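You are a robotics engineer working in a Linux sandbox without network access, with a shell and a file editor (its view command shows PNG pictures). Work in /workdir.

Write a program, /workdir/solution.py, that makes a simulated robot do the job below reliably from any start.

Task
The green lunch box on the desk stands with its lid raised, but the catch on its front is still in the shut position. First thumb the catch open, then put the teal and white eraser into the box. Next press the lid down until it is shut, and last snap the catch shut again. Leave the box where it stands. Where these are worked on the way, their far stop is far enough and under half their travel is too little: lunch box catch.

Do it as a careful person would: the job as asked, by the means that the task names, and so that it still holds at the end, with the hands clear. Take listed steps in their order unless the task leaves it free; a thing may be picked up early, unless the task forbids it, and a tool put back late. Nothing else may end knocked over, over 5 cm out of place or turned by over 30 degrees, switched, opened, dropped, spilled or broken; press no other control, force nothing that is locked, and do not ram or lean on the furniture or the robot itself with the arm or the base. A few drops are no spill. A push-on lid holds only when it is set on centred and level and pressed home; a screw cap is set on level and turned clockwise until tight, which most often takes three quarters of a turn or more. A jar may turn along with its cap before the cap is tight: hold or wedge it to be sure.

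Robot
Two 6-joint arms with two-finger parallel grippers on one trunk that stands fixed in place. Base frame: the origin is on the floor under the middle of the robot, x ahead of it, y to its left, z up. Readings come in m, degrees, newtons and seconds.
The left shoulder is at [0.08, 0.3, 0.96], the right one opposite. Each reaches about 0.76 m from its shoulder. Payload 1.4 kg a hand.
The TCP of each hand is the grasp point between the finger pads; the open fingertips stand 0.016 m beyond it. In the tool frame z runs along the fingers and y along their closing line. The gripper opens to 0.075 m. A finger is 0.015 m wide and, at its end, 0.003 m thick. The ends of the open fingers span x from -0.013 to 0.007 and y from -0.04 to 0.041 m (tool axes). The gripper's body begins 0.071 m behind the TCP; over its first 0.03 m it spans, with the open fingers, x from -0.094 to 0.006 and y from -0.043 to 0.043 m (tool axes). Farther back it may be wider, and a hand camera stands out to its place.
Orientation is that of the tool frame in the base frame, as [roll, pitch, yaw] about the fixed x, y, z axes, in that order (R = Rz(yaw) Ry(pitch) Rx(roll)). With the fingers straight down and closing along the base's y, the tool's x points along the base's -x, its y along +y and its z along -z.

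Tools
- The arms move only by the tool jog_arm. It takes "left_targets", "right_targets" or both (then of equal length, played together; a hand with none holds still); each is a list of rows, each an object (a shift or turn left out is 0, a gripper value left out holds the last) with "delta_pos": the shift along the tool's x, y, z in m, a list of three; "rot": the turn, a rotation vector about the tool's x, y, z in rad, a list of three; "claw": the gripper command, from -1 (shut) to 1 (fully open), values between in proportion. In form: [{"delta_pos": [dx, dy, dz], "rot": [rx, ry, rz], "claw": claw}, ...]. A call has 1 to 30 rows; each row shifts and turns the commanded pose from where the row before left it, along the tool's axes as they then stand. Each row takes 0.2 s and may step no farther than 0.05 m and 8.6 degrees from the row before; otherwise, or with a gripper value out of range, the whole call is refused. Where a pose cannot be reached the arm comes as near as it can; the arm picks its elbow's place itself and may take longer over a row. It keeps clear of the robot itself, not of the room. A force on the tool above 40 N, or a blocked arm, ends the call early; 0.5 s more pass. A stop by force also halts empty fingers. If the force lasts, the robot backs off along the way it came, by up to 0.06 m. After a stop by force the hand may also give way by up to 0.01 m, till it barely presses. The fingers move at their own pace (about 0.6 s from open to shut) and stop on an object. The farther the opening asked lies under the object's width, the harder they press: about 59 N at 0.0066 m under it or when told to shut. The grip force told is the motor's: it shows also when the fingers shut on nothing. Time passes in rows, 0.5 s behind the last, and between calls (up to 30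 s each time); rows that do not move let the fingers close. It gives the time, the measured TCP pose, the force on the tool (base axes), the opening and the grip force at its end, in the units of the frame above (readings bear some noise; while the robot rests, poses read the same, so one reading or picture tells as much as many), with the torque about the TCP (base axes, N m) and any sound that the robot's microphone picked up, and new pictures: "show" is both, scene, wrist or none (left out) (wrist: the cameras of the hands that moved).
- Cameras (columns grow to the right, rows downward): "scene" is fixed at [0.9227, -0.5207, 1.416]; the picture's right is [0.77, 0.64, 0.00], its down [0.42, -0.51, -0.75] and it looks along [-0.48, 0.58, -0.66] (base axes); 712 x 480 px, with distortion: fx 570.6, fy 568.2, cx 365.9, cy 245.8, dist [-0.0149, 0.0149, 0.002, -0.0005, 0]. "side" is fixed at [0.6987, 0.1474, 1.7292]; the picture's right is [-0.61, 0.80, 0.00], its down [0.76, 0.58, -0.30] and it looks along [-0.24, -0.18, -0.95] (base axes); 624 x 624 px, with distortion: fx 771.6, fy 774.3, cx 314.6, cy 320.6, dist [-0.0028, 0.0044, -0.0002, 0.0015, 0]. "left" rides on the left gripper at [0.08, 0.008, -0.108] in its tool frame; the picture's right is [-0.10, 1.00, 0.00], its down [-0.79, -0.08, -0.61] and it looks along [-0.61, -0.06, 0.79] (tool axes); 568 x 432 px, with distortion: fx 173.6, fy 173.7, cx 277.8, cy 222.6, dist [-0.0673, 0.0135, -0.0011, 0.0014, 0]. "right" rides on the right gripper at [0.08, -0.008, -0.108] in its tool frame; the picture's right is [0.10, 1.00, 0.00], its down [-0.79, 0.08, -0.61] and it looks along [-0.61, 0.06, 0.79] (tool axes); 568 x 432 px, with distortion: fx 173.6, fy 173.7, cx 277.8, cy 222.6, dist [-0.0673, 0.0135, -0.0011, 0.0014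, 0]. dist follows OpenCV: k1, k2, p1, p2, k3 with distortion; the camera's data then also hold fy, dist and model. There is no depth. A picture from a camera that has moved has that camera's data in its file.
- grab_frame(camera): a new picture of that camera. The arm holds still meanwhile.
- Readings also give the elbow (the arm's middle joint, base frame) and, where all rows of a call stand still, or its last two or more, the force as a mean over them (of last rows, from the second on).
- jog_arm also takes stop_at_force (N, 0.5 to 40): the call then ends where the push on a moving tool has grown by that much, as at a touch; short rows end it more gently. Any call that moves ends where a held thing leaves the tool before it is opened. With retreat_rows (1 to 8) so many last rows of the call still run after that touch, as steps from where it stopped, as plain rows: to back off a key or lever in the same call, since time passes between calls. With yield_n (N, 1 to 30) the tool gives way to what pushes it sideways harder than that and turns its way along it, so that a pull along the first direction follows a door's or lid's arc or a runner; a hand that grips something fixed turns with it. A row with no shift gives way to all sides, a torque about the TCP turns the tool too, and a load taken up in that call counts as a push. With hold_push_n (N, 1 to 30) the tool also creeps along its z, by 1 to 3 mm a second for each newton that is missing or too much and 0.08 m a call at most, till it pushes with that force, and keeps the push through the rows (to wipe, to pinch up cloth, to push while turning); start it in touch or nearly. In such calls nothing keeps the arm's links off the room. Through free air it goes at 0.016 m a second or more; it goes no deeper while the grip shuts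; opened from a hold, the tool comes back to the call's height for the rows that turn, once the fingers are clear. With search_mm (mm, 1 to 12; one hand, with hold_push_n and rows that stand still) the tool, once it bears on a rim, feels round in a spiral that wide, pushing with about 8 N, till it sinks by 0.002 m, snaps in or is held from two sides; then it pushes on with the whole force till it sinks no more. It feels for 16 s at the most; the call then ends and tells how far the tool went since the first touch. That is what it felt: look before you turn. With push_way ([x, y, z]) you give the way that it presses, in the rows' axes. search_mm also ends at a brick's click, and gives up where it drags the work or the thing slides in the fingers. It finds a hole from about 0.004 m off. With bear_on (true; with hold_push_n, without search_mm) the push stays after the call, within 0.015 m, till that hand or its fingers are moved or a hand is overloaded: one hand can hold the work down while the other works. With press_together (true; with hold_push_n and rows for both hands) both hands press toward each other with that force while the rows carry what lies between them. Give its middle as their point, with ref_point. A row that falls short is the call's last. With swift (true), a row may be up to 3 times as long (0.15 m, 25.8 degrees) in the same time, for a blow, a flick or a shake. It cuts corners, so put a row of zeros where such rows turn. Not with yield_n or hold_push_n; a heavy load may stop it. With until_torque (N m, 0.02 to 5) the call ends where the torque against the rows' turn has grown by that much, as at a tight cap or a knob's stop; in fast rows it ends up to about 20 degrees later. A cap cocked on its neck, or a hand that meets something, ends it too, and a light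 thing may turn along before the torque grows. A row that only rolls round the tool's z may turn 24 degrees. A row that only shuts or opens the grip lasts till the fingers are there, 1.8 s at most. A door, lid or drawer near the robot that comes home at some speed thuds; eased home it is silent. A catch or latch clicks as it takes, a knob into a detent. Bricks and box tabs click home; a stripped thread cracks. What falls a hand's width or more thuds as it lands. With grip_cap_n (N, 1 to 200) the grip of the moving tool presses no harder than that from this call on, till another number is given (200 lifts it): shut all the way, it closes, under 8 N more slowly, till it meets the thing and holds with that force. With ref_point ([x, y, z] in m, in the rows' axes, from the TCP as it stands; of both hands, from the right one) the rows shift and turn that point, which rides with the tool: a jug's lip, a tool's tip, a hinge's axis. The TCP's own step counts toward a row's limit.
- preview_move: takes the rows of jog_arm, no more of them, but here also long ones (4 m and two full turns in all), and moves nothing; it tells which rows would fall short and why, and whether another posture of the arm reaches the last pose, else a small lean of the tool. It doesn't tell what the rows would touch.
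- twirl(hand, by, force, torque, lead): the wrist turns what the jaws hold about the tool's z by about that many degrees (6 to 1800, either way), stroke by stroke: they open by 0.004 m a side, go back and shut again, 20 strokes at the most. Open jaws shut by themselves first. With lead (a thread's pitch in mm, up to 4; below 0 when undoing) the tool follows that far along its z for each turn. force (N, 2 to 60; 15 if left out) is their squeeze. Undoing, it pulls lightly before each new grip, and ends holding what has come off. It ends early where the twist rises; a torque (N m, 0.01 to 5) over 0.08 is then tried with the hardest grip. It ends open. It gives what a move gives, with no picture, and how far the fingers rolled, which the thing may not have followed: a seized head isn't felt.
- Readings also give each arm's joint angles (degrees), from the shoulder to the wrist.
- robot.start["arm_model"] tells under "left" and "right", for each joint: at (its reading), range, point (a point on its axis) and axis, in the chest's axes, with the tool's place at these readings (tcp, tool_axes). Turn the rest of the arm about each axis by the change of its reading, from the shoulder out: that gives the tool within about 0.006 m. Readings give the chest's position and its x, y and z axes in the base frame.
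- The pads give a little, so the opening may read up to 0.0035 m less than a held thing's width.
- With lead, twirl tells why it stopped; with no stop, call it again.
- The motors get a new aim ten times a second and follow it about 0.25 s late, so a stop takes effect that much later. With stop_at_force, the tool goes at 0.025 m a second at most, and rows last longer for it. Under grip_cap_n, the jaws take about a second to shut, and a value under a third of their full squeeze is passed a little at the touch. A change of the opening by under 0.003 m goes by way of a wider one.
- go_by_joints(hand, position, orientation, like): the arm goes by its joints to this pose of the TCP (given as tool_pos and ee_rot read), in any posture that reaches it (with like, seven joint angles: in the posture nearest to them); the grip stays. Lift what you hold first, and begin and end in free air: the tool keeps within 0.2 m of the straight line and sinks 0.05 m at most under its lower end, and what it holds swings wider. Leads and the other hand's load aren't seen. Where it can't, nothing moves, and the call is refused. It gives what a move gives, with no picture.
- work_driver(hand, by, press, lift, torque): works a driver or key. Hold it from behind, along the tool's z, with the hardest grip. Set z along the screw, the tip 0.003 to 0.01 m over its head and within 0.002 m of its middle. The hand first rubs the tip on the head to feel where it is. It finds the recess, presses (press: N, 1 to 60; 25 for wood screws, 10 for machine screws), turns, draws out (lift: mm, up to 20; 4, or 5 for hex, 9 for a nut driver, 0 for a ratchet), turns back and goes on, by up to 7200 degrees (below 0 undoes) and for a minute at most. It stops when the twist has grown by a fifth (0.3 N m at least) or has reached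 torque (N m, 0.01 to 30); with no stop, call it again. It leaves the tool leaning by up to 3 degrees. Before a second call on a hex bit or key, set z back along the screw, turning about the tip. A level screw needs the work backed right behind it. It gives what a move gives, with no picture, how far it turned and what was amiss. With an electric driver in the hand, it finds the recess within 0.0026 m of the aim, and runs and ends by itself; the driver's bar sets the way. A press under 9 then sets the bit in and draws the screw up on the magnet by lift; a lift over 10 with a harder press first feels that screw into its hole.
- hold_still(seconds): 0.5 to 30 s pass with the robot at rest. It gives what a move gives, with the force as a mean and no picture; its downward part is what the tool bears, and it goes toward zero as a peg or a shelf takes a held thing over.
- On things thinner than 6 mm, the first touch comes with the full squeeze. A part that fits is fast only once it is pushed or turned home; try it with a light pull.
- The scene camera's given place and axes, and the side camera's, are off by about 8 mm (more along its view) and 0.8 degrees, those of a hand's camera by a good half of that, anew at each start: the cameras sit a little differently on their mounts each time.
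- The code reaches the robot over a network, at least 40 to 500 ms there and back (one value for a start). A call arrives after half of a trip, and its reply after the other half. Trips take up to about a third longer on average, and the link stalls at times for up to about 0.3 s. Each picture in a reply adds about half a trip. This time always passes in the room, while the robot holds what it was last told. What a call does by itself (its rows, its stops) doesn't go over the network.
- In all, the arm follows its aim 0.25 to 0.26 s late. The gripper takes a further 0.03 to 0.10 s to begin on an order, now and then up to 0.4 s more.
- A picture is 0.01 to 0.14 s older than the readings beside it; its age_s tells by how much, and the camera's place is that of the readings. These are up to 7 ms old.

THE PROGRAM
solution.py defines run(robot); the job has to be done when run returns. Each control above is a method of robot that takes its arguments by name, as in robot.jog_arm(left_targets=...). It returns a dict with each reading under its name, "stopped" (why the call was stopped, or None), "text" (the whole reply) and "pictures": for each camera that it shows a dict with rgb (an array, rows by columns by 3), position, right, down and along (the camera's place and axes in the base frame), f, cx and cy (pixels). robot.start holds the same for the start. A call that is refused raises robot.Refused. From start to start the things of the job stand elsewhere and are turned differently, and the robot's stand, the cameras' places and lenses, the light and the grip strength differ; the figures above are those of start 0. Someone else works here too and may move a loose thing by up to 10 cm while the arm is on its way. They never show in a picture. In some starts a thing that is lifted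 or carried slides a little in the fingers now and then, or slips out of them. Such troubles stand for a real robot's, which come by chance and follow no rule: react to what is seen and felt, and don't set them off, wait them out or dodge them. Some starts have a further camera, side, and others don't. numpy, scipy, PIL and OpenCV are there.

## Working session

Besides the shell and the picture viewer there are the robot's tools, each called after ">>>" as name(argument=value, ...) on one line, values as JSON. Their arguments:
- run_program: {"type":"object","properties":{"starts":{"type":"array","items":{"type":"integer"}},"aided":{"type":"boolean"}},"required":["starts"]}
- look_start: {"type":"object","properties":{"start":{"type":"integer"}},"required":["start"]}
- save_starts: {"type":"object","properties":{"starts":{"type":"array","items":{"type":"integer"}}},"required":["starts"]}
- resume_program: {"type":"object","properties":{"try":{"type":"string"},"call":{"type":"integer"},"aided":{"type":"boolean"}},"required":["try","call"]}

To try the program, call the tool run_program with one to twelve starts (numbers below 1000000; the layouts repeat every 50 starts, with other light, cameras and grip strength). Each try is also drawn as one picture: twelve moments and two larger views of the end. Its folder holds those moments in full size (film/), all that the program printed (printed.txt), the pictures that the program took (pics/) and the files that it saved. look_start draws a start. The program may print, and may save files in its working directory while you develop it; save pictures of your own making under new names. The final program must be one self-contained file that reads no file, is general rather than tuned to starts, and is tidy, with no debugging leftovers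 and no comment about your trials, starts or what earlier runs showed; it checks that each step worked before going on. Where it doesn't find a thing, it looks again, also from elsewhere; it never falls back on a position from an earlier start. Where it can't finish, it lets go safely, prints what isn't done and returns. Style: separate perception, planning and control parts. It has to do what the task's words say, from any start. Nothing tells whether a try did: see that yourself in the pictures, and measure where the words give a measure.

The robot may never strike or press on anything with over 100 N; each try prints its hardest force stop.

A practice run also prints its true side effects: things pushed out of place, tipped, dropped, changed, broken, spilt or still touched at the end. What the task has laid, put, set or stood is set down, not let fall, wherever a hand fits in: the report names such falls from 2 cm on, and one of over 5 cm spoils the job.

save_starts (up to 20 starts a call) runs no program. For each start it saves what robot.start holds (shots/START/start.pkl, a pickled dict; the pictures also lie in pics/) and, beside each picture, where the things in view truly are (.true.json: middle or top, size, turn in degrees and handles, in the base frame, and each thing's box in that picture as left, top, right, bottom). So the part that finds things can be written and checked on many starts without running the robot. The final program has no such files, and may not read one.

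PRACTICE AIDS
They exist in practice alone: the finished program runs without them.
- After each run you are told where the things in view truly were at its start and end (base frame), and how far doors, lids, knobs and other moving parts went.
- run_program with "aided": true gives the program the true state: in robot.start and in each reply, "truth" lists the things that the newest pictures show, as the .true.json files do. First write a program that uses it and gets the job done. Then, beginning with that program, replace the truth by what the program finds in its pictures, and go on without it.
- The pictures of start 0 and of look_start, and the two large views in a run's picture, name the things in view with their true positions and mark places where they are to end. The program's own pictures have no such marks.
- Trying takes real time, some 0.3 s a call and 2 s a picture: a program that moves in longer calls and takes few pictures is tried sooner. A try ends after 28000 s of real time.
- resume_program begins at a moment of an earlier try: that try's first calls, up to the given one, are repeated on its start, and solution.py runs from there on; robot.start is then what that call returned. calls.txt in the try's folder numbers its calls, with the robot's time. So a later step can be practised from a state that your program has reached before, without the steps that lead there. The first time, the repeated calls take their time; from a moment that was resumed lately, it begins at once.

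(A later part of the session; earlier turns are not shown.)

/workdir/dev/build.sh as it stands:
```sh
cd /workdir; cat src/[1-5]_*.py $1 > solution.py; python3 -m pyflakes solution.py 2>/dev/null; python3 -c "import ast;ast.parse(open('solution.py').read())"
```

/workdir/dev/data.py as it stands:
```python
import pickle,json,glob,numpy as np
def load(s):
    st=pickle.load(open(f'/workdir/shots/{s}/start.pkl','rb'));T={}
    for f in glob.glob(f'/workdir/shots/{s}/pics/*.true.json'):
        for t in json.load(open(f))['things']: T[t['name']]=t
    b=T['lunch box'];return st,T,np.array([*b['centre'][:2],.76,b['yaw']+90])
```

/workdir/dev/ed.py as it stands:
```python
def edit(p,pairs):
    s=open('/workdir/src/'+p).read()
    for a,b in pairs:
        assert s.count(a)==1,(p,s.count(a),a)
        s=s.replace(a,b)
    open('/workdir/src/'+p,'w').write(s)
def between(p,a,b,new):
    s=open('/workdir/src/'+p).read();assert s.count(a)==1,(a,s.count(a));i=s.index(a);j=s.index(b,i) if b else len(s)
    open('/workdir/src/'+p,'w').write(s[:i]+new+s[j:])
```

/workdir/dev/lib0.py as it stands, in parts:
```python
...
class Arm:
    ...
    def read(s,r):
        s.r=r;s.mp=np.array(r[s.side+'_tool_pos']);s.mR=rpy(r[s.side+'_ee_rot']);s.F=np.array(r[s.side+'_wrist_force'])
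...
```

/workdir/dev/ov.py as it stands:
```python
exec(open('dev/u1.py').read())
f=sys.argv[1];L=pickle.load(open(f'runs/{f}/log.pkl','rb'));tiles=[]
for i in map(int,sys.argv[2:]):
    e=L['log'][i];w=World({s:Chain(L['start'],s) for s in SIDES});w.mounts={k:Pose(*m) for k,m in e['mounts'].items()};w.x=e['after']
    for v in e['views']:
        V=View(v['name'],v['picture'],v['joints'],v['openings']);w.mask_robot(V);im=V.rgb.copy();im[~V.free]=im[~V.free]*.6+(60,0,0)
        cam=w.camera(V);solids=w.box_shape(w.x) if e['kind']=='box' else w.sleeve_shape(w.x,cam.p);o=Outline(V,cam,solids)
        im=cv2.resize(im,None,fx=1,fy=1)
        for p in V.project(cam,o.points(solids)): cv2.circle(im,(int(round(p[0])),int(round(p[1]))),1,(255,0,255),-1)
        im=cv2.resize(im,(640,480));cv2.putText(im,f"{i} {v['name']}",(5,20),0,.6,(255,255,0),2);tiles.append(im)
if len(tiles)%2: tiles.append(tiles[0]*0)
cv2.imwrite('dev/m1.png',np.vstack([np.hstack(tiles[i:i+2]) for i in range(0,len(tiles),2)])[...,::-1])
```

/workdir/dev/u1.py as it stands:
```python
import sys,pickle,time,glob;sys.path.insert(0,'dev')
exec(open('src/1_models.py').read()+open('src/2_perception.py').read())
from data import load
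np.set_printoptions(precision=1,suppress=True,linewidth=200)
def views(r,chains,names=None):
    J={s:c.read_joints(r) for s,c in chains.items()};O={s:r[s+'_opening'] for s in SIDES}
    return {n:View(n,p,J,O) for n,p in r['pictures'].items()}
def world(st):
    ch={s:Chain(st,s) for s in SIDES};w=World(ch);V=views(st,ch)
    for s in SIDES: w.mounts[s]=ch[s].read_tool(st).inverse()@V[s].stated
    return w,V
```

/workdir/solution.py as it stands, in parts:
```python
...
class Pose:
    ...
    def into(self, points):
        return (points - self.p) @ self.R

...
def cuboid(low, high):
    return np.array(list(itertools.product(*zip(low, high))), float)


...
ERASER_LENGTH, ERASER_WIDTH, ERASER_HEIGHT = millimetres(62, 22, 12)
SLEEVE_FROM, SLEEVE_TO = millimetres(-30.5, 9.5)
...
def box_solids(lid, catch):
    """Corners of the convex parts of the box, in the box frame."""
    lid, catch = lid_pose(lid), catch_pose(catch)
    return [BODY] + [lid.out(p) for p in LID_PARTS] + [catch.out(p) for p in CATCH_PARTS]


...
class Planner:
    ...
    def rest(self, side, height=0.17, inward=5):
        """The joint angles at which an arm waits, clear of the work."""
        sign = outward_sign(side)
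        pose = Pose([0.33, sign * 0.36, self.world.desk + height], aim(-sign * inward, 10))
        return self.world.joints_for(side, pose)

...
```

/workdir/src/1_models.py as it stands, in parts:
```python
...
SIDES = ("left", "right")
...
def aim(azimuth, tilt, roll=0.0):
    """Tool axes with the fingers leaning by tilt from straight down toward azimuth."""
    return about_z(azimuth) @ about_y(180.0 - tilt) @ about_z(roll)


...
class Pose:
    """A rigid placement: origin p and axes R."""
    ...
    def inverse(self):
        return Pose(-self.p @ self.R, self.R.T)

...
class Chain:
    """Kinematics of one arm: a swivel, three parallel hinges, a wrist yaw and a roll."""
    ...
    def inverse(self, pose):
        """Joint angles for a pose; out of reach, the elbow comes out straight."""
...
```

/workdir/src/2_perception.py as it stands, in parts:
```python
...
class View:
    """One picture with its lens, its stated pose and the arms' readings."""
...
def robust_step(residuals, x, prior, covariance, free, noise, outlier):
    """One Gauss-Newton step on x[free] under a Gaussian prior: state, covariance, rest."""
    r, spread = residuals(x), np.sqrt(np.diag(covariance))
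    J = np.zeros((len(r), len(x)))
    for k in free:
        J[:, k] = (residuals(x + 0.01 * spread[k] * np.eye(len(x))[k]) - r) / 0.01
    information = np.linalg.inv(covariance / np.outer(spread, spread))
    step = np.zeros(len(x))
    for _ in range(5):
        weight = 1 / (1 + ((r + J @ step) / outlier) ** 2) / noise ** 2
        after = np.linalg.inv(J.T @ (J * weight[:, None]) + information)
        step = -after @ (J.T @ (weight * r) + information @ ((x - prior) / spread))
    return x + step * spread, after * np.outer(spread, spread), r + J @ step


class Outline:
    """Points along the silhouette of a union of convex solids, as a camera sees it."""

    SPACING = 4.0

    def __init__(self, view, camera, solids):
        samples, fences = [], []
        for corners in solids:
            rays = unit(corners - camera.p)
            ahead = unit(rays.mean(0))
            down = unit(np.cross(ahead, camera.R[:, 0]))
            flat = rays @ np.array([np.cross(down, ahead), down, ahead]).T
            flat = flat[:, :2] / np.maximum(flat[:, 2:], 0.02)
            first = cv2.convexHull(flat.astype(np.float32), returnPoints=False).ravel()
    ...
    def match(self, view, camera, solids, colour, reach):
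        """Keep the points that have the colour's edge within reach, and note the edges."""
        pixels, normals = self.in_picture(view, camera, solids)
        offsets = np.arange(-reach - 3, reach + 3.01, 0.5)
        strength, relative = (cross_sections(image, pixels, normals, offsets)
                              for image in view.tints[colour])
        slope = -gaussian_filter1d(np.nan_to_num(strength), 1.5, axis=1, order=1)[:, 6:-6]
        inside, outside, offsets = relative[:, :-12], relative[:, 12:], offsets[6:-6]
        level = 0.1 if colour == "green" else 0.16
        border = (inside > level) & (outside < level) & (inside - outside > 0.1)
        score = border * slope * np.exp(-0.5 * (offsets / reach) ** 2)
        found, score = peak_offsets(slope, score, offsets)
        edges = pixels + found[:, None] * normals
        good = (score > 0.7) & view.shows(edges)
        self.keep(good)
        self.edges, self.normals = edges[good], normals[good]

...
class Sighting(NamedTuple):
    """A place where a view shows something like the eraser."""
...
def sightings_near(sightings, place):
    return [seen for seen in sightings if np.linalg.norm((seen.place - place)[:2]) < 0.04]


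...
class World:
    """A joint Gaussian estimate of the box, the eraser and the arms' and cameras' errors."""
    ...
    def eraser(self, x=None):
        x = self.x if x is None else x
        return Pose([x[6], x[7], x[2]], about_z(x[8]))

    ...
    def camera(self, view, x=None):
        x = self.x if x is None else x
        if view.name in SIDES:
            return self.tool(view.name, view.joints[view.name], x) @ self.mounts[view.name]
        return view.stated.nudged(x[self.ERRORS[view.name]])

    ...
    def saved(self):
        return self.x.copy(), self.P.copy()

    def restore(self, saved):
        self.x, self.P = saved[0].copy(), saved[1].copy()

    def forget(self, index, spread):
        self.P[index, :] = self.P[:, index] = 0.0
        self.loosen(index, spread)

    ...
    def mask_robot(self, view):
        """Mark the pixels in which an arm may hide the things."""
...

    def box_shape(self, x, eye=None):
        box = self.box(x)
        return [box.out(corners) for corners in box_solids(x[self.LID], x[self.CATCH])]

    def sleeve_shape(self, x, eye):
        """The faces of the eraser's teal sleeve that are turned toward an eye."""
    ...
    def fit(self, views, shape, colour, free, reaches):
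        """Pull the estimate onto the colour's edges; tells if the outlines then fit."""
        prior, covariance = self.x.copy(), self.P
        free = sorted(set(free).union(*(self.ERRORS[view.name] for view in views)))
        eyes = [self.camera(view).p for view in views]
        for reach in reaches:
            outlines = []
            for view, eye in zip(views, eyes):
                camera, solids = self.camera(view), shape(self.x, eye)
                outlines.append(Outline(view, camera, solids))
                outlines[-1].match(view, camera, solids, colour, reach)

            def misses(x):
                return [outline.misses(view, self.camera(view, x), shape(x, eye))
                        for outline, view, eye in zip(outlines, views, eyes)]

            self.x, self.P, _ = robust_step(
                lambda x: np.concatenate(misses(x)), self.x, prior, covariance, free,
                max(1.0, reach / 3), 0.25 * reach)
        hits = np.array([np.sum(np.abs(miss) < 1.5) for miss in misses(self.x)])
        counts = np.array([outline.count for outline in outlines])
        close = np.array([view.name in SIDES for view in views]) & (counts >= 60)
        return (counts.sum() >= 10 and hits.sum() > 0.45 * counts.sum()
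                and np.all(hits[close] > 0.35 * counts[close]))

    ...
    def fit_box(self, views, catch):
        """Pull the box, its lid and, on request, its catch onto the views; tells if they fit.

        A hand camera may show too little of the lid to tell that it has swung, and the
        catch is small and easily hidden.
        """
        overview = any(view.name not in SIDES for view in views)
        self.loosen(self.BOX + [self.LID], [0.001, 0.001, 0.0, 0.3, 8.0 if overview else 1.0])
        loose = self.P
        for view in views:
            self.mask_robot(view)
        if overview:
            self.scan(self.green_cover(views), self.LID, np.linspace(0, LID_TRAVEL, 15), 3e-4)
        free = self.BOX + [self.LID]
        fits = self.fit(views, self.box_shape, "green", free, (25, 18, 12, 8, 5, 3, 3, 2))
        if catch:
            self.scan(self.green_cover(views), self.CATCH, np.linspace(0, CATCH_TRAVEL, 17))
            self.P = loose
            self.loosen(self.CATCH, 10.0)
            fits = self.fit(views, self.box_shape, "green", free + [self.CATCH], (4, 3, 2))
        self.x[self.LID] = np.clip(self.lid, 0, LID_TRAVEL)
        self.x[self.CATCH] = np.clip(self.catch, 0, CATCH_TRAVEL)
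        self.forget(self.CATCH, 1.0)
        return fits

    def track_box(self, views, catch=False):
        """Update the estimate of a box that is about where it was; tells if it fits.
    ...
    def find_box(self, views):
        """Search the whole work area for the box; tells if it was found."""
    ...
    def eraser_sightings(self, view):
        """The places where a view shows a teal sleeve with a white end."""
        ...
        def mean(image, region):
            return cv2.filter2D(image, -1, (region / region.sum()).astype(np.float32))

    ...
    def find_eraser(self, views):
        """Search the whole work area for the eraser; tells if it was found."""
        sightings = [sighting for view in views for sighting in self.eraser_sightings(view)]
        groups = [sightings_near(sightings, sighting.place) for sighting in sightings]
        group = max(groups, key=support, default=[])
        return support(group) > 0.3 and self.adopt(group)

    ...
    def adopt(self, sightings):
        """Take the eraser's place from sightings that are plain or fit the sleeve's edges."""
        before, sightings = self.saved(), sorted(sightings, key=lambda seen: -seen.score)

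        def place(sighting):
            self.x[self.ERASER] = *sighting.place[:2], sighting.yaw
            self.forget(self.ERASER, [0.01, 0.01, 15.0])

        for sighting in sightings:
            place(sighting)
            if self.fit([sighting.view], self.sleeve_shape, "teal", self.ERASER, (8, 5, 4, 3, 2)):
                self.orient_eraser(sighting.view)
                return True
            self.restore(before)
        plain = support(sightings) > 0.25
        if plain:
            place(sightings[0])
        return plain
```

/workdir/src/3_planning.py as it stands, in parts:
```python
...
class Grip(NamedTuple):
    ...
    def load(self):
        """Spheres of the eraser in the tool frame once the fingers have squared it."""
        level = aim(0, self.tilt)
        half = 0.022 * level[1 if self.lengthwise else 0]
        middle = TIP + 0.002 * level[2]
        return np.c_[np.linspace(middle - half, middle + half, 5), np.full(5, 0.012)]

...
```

View /workdir/dev/m1.png

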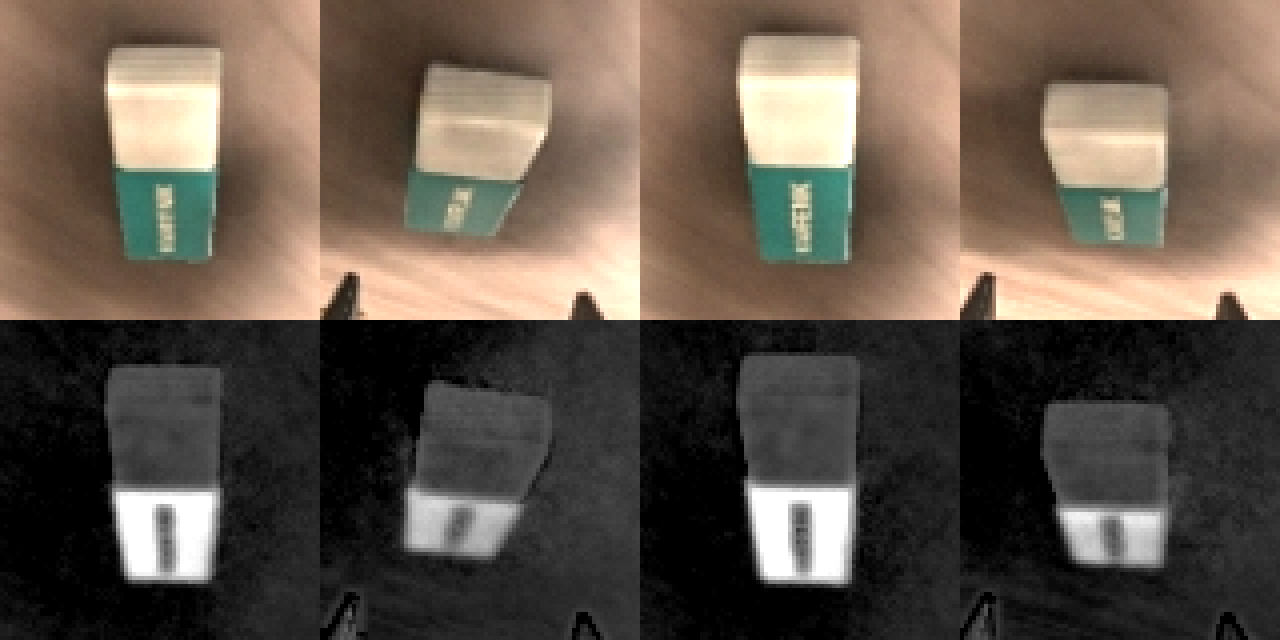

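```bash
cd /workdir && python3 - <<'E'
exec(open('dev/ed.py').read())
edit('2_perception.py',[
("""        level = 0.1 if colour == "green" else 0.16
        border = (inside > level) & (outside < level) & (inside - outside > 0.1)
""","""        least_inside, most_outside = self.TINT_LIMITS[colour]
        border = (inside > least_inside) & (outside < most_outside) & (inside - outside > 0.1)
"""),
("""    SPACING = 4.0
""","""    SPACING = 4.0
    TINT_LIMITS = {"green": (0.1, 0.1), "teal": (0.06, 0.16)}
""")])
E
sh dev/build.sh
cat > dev/v6.py <<'E'
exec(open('dev/u1.py').read())
import json
D=pickle.load(open('dev/er.pkl','rb'));d=D[0]
def both(w,V,S):
    out=[];b=w.saved()
    for lim in ((.16,.16),(.06,.16)):
        Outline.TINT_LIMITS['teal']=lim;w.restore(b);s=S[0]
        w.x[w.ERASER]=*s.place[:2],s.yaw;w.forget(w.ERASER,[.01,.01,15.])
        ok=w.fit([V],w.sleeve_shape,'teal',w.ERASER,(8,5,4,3,2));out.append((bool(ok),w.x[6:9].copy()))
    return out
if sys.argv[1]=='one':
  for n in ('073','077','099','101'):
    p=json.load(open(f'runs/027_start313/pics/{n}_right.json'));p['rgb']=cv2.imread(f'runs/027_start313/pics/{n}_right.png')[...,::-1]
    w=World({s:Chain(d['start'],s) for s in SIDES});w.x[:2]=.517,-.155
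    J={s:w.chains[s].inverse(Pose([.2,g*.6,1.2],aim(0,10))) for s,g in zip(SIDES,(1,-1))}
    V=View('scene',p,J,dict(left=.05,right=.05));S=sightings_near(w.eraser_sightings(V),np.array([.532,.151,.766]))
    print(n,[round(s.score,2) for s in S],[(ok,x*(1000,1000,1)) for ok,x in both(w,V,S)])
else:
  R=[];lo=int(sys.argv[1])
  for k,d in list(enumerate(D))[lo::2]:
    w=World({s:Chain(d['start'],s) for s in SIDES});w.mounts={k:Pose(*m) for k,m in d['mounts'].items()};w.x=d['x'].copy();w.P=d['P'].copy()
    v=d['view'];V=View(v['name'],v['picture'],v['joints'],v['openings']);t=d['truth']
    A=w.eraser_sightings(V);S=sightings_near(A,np.array(t['centre']));b=w.saved();r=both(w,V,S);F=[]
    for s in A:
        if not any(s is q for q in S): w.restore(b);F.append((s.score,s.place,[o[0] for o in both(w,V,[s])]))
    R.append((k,d['run'],d['i'],v['name'],S[0].score,np.linalg.norm(w.camera(V).p-t['centre']),np.r_[t['centre'][:2],t['yaw']],r,F))
  pickle.dump(R,open(f'dev/es{lo}.res','wb'))
E
export OMP_NUM_THREADS=1 OPENBLAS_NUM_THREADS=1; python3 dev/v6.py one; (python3 dev/v6.py 0 & python3 dev/v6.py 1; wait)
```

```text
073 [np.float64(0.56)] [(True, array([533.7, 159.4, 230.2])), (True, array([534. , 159.5, 230.7]))]
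077 [np.float64(0.24)] [(True, array([537., 157., 229.])), (True, array([536.3, 156.6, 229.6]))]
099 [np.float64(0.57)] [(True, array([536.2, 157.4, 230.4])), (True, array([536.4, 157.7, 230.2]))]
101 [np.float64(0.31)] [(True, array([537.7, 155.8, 230.1])), (True, array([537.7, 155.9, 230. ]))]Traceback (most recent call last):
  File "/workdir/dev/v6.py", line 25, in <module>
    if not any(s is q for q in S): w.restore(b);F.append((s.score,s.place,[o[0] for o in both(w,V,[s])]))
                                                                                         ~~~~^^^^^^^^^
  File "/workdir/dev/v6.py", line 9, in both
    ok=w.fit([V],w.sleeve_shape,'teal',w.ERASER,(8,5,4,3,2));out.append((bool(ok),w.x[6:9].copy()))
  File "<string>", line 643, in fit
  File "<string>", line 637, in misses
  File "<string>", line 433, in misses
  File "<string>", line 408, in points
IndexError: index 12 is out of bounds for axis 0 with size 8
Traceback (most recent call last):
  File "/workdir/dev/v6.py", line 25, in <module>
    if not any(s is q for q in S): w.restore(b);F.append((s.score,s.place,[o[0] for o in both(w,V,[s])]))
                                                                                         ~~~~^^^^^^^^^
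  File "/workdir/dev/v6.py", line 9, in both
    ok=w.fit([V],w.sleeve_shape,'teal',w.ERASER,(8,5,4,3,2));out.append((bool(ok),w.x[6:9].copy()))
  File "<string>", line 643, in fit
  File "<string>", line 637, in misses
  File "<string>", line 433, in misses
  File "<string>", line 408, in points
IndexError: index 13 is out of bounds for axis 0 with size 8
```

```bash
cd /workdir && python3 - <<'E'
exec(open('dev/ed.py').read())
between('2_perception.py','    def box_shape(self, x, eye=None):','        hits = np.array(','''    def box_shape(self, x):
        box = self.box(x)
        return [box.out(corners) for corners in box_solids(x[self.LID], x[self.CATCH])]

    def sleeve_shape_in(self, view):
        """The faces of the eraser's teal sleeve that a view shows, as a function of the state."""
        half, top = ERASER_WIDTH / 2, ERASER_HEIGHT
        faces = [cuboid((SLEEVE_FROM, -half, top), (SLEEVE_TO, half, top))]
        across = self.eraser().into(self.camera(view).p)[1]
        if abs(across) > ERASER_WIDTH:
            y = np.sign(across) * half
            faces.append(cuboid((SLEEVE_FROM, y, 0), (SLEEVE_TO, y, top)))
        return lambda x: [self.eraser(x).out(face) for face in faces]

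    def fit(self, views, colour, free, reaches):
        """Pull the green box or the teal sleeve onto its edges; tells if the outlines then fit."""
        prior, covariance = self.x.copy(), self.P
        free = sorted(set(free).union(*(self.ERRORS[view.name] for view in views)))
        for reach in reaches:
            outlines, shapes = [], []
            for view in views:
                shapes.append(self.box_shape if colour == "green" else self.sleeve_shape_in(view))
                camera, solids = self.camera(view), shapes[-1](self.x)
                outlines.append(Outline(view, camera, solids))
                outlines[-1].match(view, camera, solids, colour, reach)

            def misses(x):
                return [outline.misses(view, self.camera(view, x), shape(x))
                        for outline, view, shape in zip(outlines, views, shapes)]

            self.x, self.P = robust_step(
                lambda x: np.concatenate(misses(x)), self.x, prior, covariance, free,
                max(1.0, reach / 3), 0.25 * reach)
''')
edit('2_perception.py',[
('self.fit(views, self.box_shape, "green", free, (25','self.fit(views, "green", free, (25'),
('self.fit(views, self.box_shape, "green", free + [','self.fit(views, "green", free + ['),
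('self.fit([sighting.view], self.sleeve_shape, "teal"','self.fit([sighting.view], "teal"'),
('under a Gaussian prior: state, covariance, rest."""','under a Gaussian prior; gives state and covariance."""'),
('after * np.outer(spread, spread), r + J @ step','after * np.outer(spread, spread)'),
])
s=open('dev/ov.py').read().replace('w.sleeve_shape(w.x,cam.p)','w.sleeve_shape_in(V)(w.x)');open('dev/ov.py','w').write(s)
s=open('dev/v6.py').read().replace("w.sleeve_shape,","");open('dev/v6.py','w').write(s)
E
sh dev/build.sh; awk 'length>100' solution.py; grep -n 'robust_step\|sleeve_shape' solution.py | cut -c1-120
cat > dev/v7.py <<'E'
import sys;sys.argv=['','none']
exec(open('dev/v6.py').read().split("if sys.argv")[0])
rng=np.random.default_rng(0)
for n in ('077','101'):
    p=json.load(open(f'runs/027_start313/pics/{n}_right.json'));p['rgb']=cv2.imread(f'runs/027_start313/pics/{n}_right.png')[...,::-1];res=[];sc=[]
    for _ in range(20):
        w=World({s:Chain(d['start'],s) for s in SIDES});w.x[:2]=.517,-.155
        w.x[27:33]=rng.normal(size=6)*[.003,.003,.003,.02,.02,.02];w.forget(list(range(27,33)),[.002,.002,.002,.01,.01,.01]);w.forget(2,.001)
        J={s:w.chains[s].inverse(Pose([.2,g*.6,1.2],aim(0,10))) for s,g in zip(SIDES,(1,-1))}
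        V=View('scene',p,J,dict(left=.05,right=.05));S=sightings_near(w.eraser_sightings(V),np.array([.532,.151,.766]))
        res.append([o[0] for o in both(w,V,S)] if S else [0,0]);sc.append(S[0].score if S else 0)
    print(n,'fit ok old/new',np.sum(res,0),'of 20; scores',np.round(np.percentile(sc,[0,50,100]),2).tolist())
E
export OMP_NUM_THREADS=1 OPENBLAS_NUM_THREADS=1; python3 dev/v7.py; (python3 dev/v6.py 0 & python3 dev/v6.py 1; wait)
```

```text
353:def robust_step(residuals, x, prior, covariance, free, noise, outlier):
486:        x = robust_step(residuals, x, np.zeros(6), covariance, range(6), 1.0, 0.7)[0]
614:    def sleeve_shape_in(self, view):
631:                shapes.append(self.box_shape if colour == "green" else self.sleeve_shape_in(view))
640:            self.x, self.P = robust_step(
077 fit ok old/new [ 3 19] of 20; scores [0.17, 0.24, 0.26]
101 fit ok old/new [18 18] of 20; scores [0.19, 0.31, 0.33]
Still running in the background as job /tmp/bash_jobs.1000/f5f0f318e349 (pid 8051).
```

```bash
cd /workdir && tail -n 5 /tmp/bash_jobs.1000/f5f0f318e349/stderr; cat > dev/v8.py <<'E'
import pickle,numpy as np
R=sorted(pickle.load(open('dev/es0.res','rb'))+pickle.load(open('dev/es1.res','rb')),key=lambda r:r[0])
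for label,sel in (('near',lambda r:r[5]<.25),('farhand',lambda r:r[5]>=.25 and r[3] in('left','right')),('fixed',lambda r:r[3] in('scene','side'))):
    S=[r for r in R if sel(r)];ok=np.array([[o[0] for o in r[7]] for r in S]);B=[r for r,o in zip(S,ok) if o.all()]
    d=np.array([np.linalg.norm((r[7][0][1]-r[7][1][1])[:2])*1000 for r in B]);a=np.array([abs(r[7][0][1][2]-r[7][1][1][2]) for r in B])
    e=np.array([[abs((o[1][2]-r[6][2]+90)%180-90) for o in r[7]] for r in B])
    print(label,len(S),'ok old/new',ok.sum(0),'lost',(ok[:,0]&~ok[:,1]).sum(),'shift mm',np.round(np.percentile(d,[50,95,100]),1),'turn',np.round(np.percentile(a,[50,95,100]),1),'yaw err old/new',np.round(e.mean(0),2),np.round(e.max(0),1))
F=[(r[3],r[5],f) for r in R for f in r[8]]
print('false sightings',len(F),'fit old/new',np.sum([f[2][2] for f in F],0))
print('scores of those that fit:',np.round(sorted(f[2][0] for f in F if f[2][2][1]),2))
print('top false scores',np.round(sorted(f[2][0] for f in F)[-6:],2))
E
python3 dev/v8.py
```

```text
near 188 ok old/new [187 187] lost 0 shift mm [0.  0.6 2. ] turn [0.  0.7 4. ] yaw err old/new [1.01 0.97] [13.3 13.3]
farhand 112 ok old/new [34 35] lost 0 shift mm [0.  1.6 2. ] turn [0.  2.4 9. ] yaw err old/new [6.84 6.62] [29.2 29.2]
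fixed 97 ok old/new [96 97] lost 0 shift mm [0.  0.9 4.8] turn [0.2 2.5 9.2] yaw err old/new [2.03 2.2 ] [14. 14.]
false sightings 104 fit old/new [8 8]
scores of those that fit: [0.12 0.13 0.22 0.22 0.23 0.23 0.23 0.23]
top false scores [0.22 0.22 0.23 0.23 0.23 0.23]
```

```bash
cd /workdir && cat > dev/v9.py <<'E'
exec(open('dev/u1.py').read())
import traceback,warnings,collections
D=pickle.load(open('dev/er.pkl','rb'));rng=np.random.default_rng(int(sys.argv[1]));t0=time.time();C=collections.Counter()
warnings.simplefilter('error',RuntimeWarning)
while time.time()-t0<500:
    d=D[rng.integers(len(D))]
    w=World({s:Chain(d['start'],s) for s in SIDES});w.mounts={k:Pose(*m) for k,m in d['mounts'].items()};w.x=d['x'].copy();w.P=d['P'].copy()
    v=d['view'];p=dict(v['picture']);u=rng.random()
    if u<.05: p['rgb']=p['rgb']*0
    elif u<.1: p['rgb']=rng.integers(0,255,p['rgb'].shape).astype(np.uint8)
    elif u<.25: p['rgb']=np.ascontiguousarray(p['rgb'][::-1])
    V=View(v['name'],p,v['joints'],v['openings']);b=w.saved()
    for kind in ['adopt']*8+['track']*2+['findbox']*(rng.random()<.1)+['finder']*(rng.random()<.15):
        w.restore(b);s=10**rng.uniform(-2.3,-.5)
        try:
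            if kind=='adopt':
                w.mask_robot(V);r=w.adopt([Sighting(.2,np.array(d['truth']['centre'])+rng.normal(size=3)*[s,s,0],float(rng.uniform(0,360)),V)])
            else:
                w.x[:2]+=rng.normal(size=2)*s;w.x[3]+=rng.normal()*s*200;w.x[4]=rng.uniform(0,105);w.x[5]=rng.uniform(0,80)
                r=w.track_box([V],bool(rng.random()<.5)) if kind=='track' else w.find_box([V]) if kind=='findbox' else w.find_eraser([V])
            assert np.isfinite(w.x).all() and np.isfinite(w.P).all() and np.diag(w.P).min()>0
            C[kind,bool(r)]+=1
        except Exception as e:
            key=kind,repr(e)[:90],traceback.extract_tb(e.__traceback__)[-1][1:3];C[key]+=1
print(*C.items(),sep='\n')
E
export OMP_NUM_THREADS=1 OPENBLAS_NUM_THREADS=1; (python3 dev/v9.py 0 & python3 dev/v9.py 1; wait)
```

```text
(('adopt', False), 2054)
(('adopt', True), 202)
(('track', False), 461)
(('track', True), 103)
(('finder', True), 29)
(('finder', False), 13)
(('findbox', True), 21)
(('findbox', False), 9)
(('adopt', False), 2040)
(('track', False), 452)
(('findbox', False), 16)
(('finder', True), 31)
(('track', True), 116)
(('adopt', True), 232)
(('finder', False), 10)
(('findbox', True), 20)
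```

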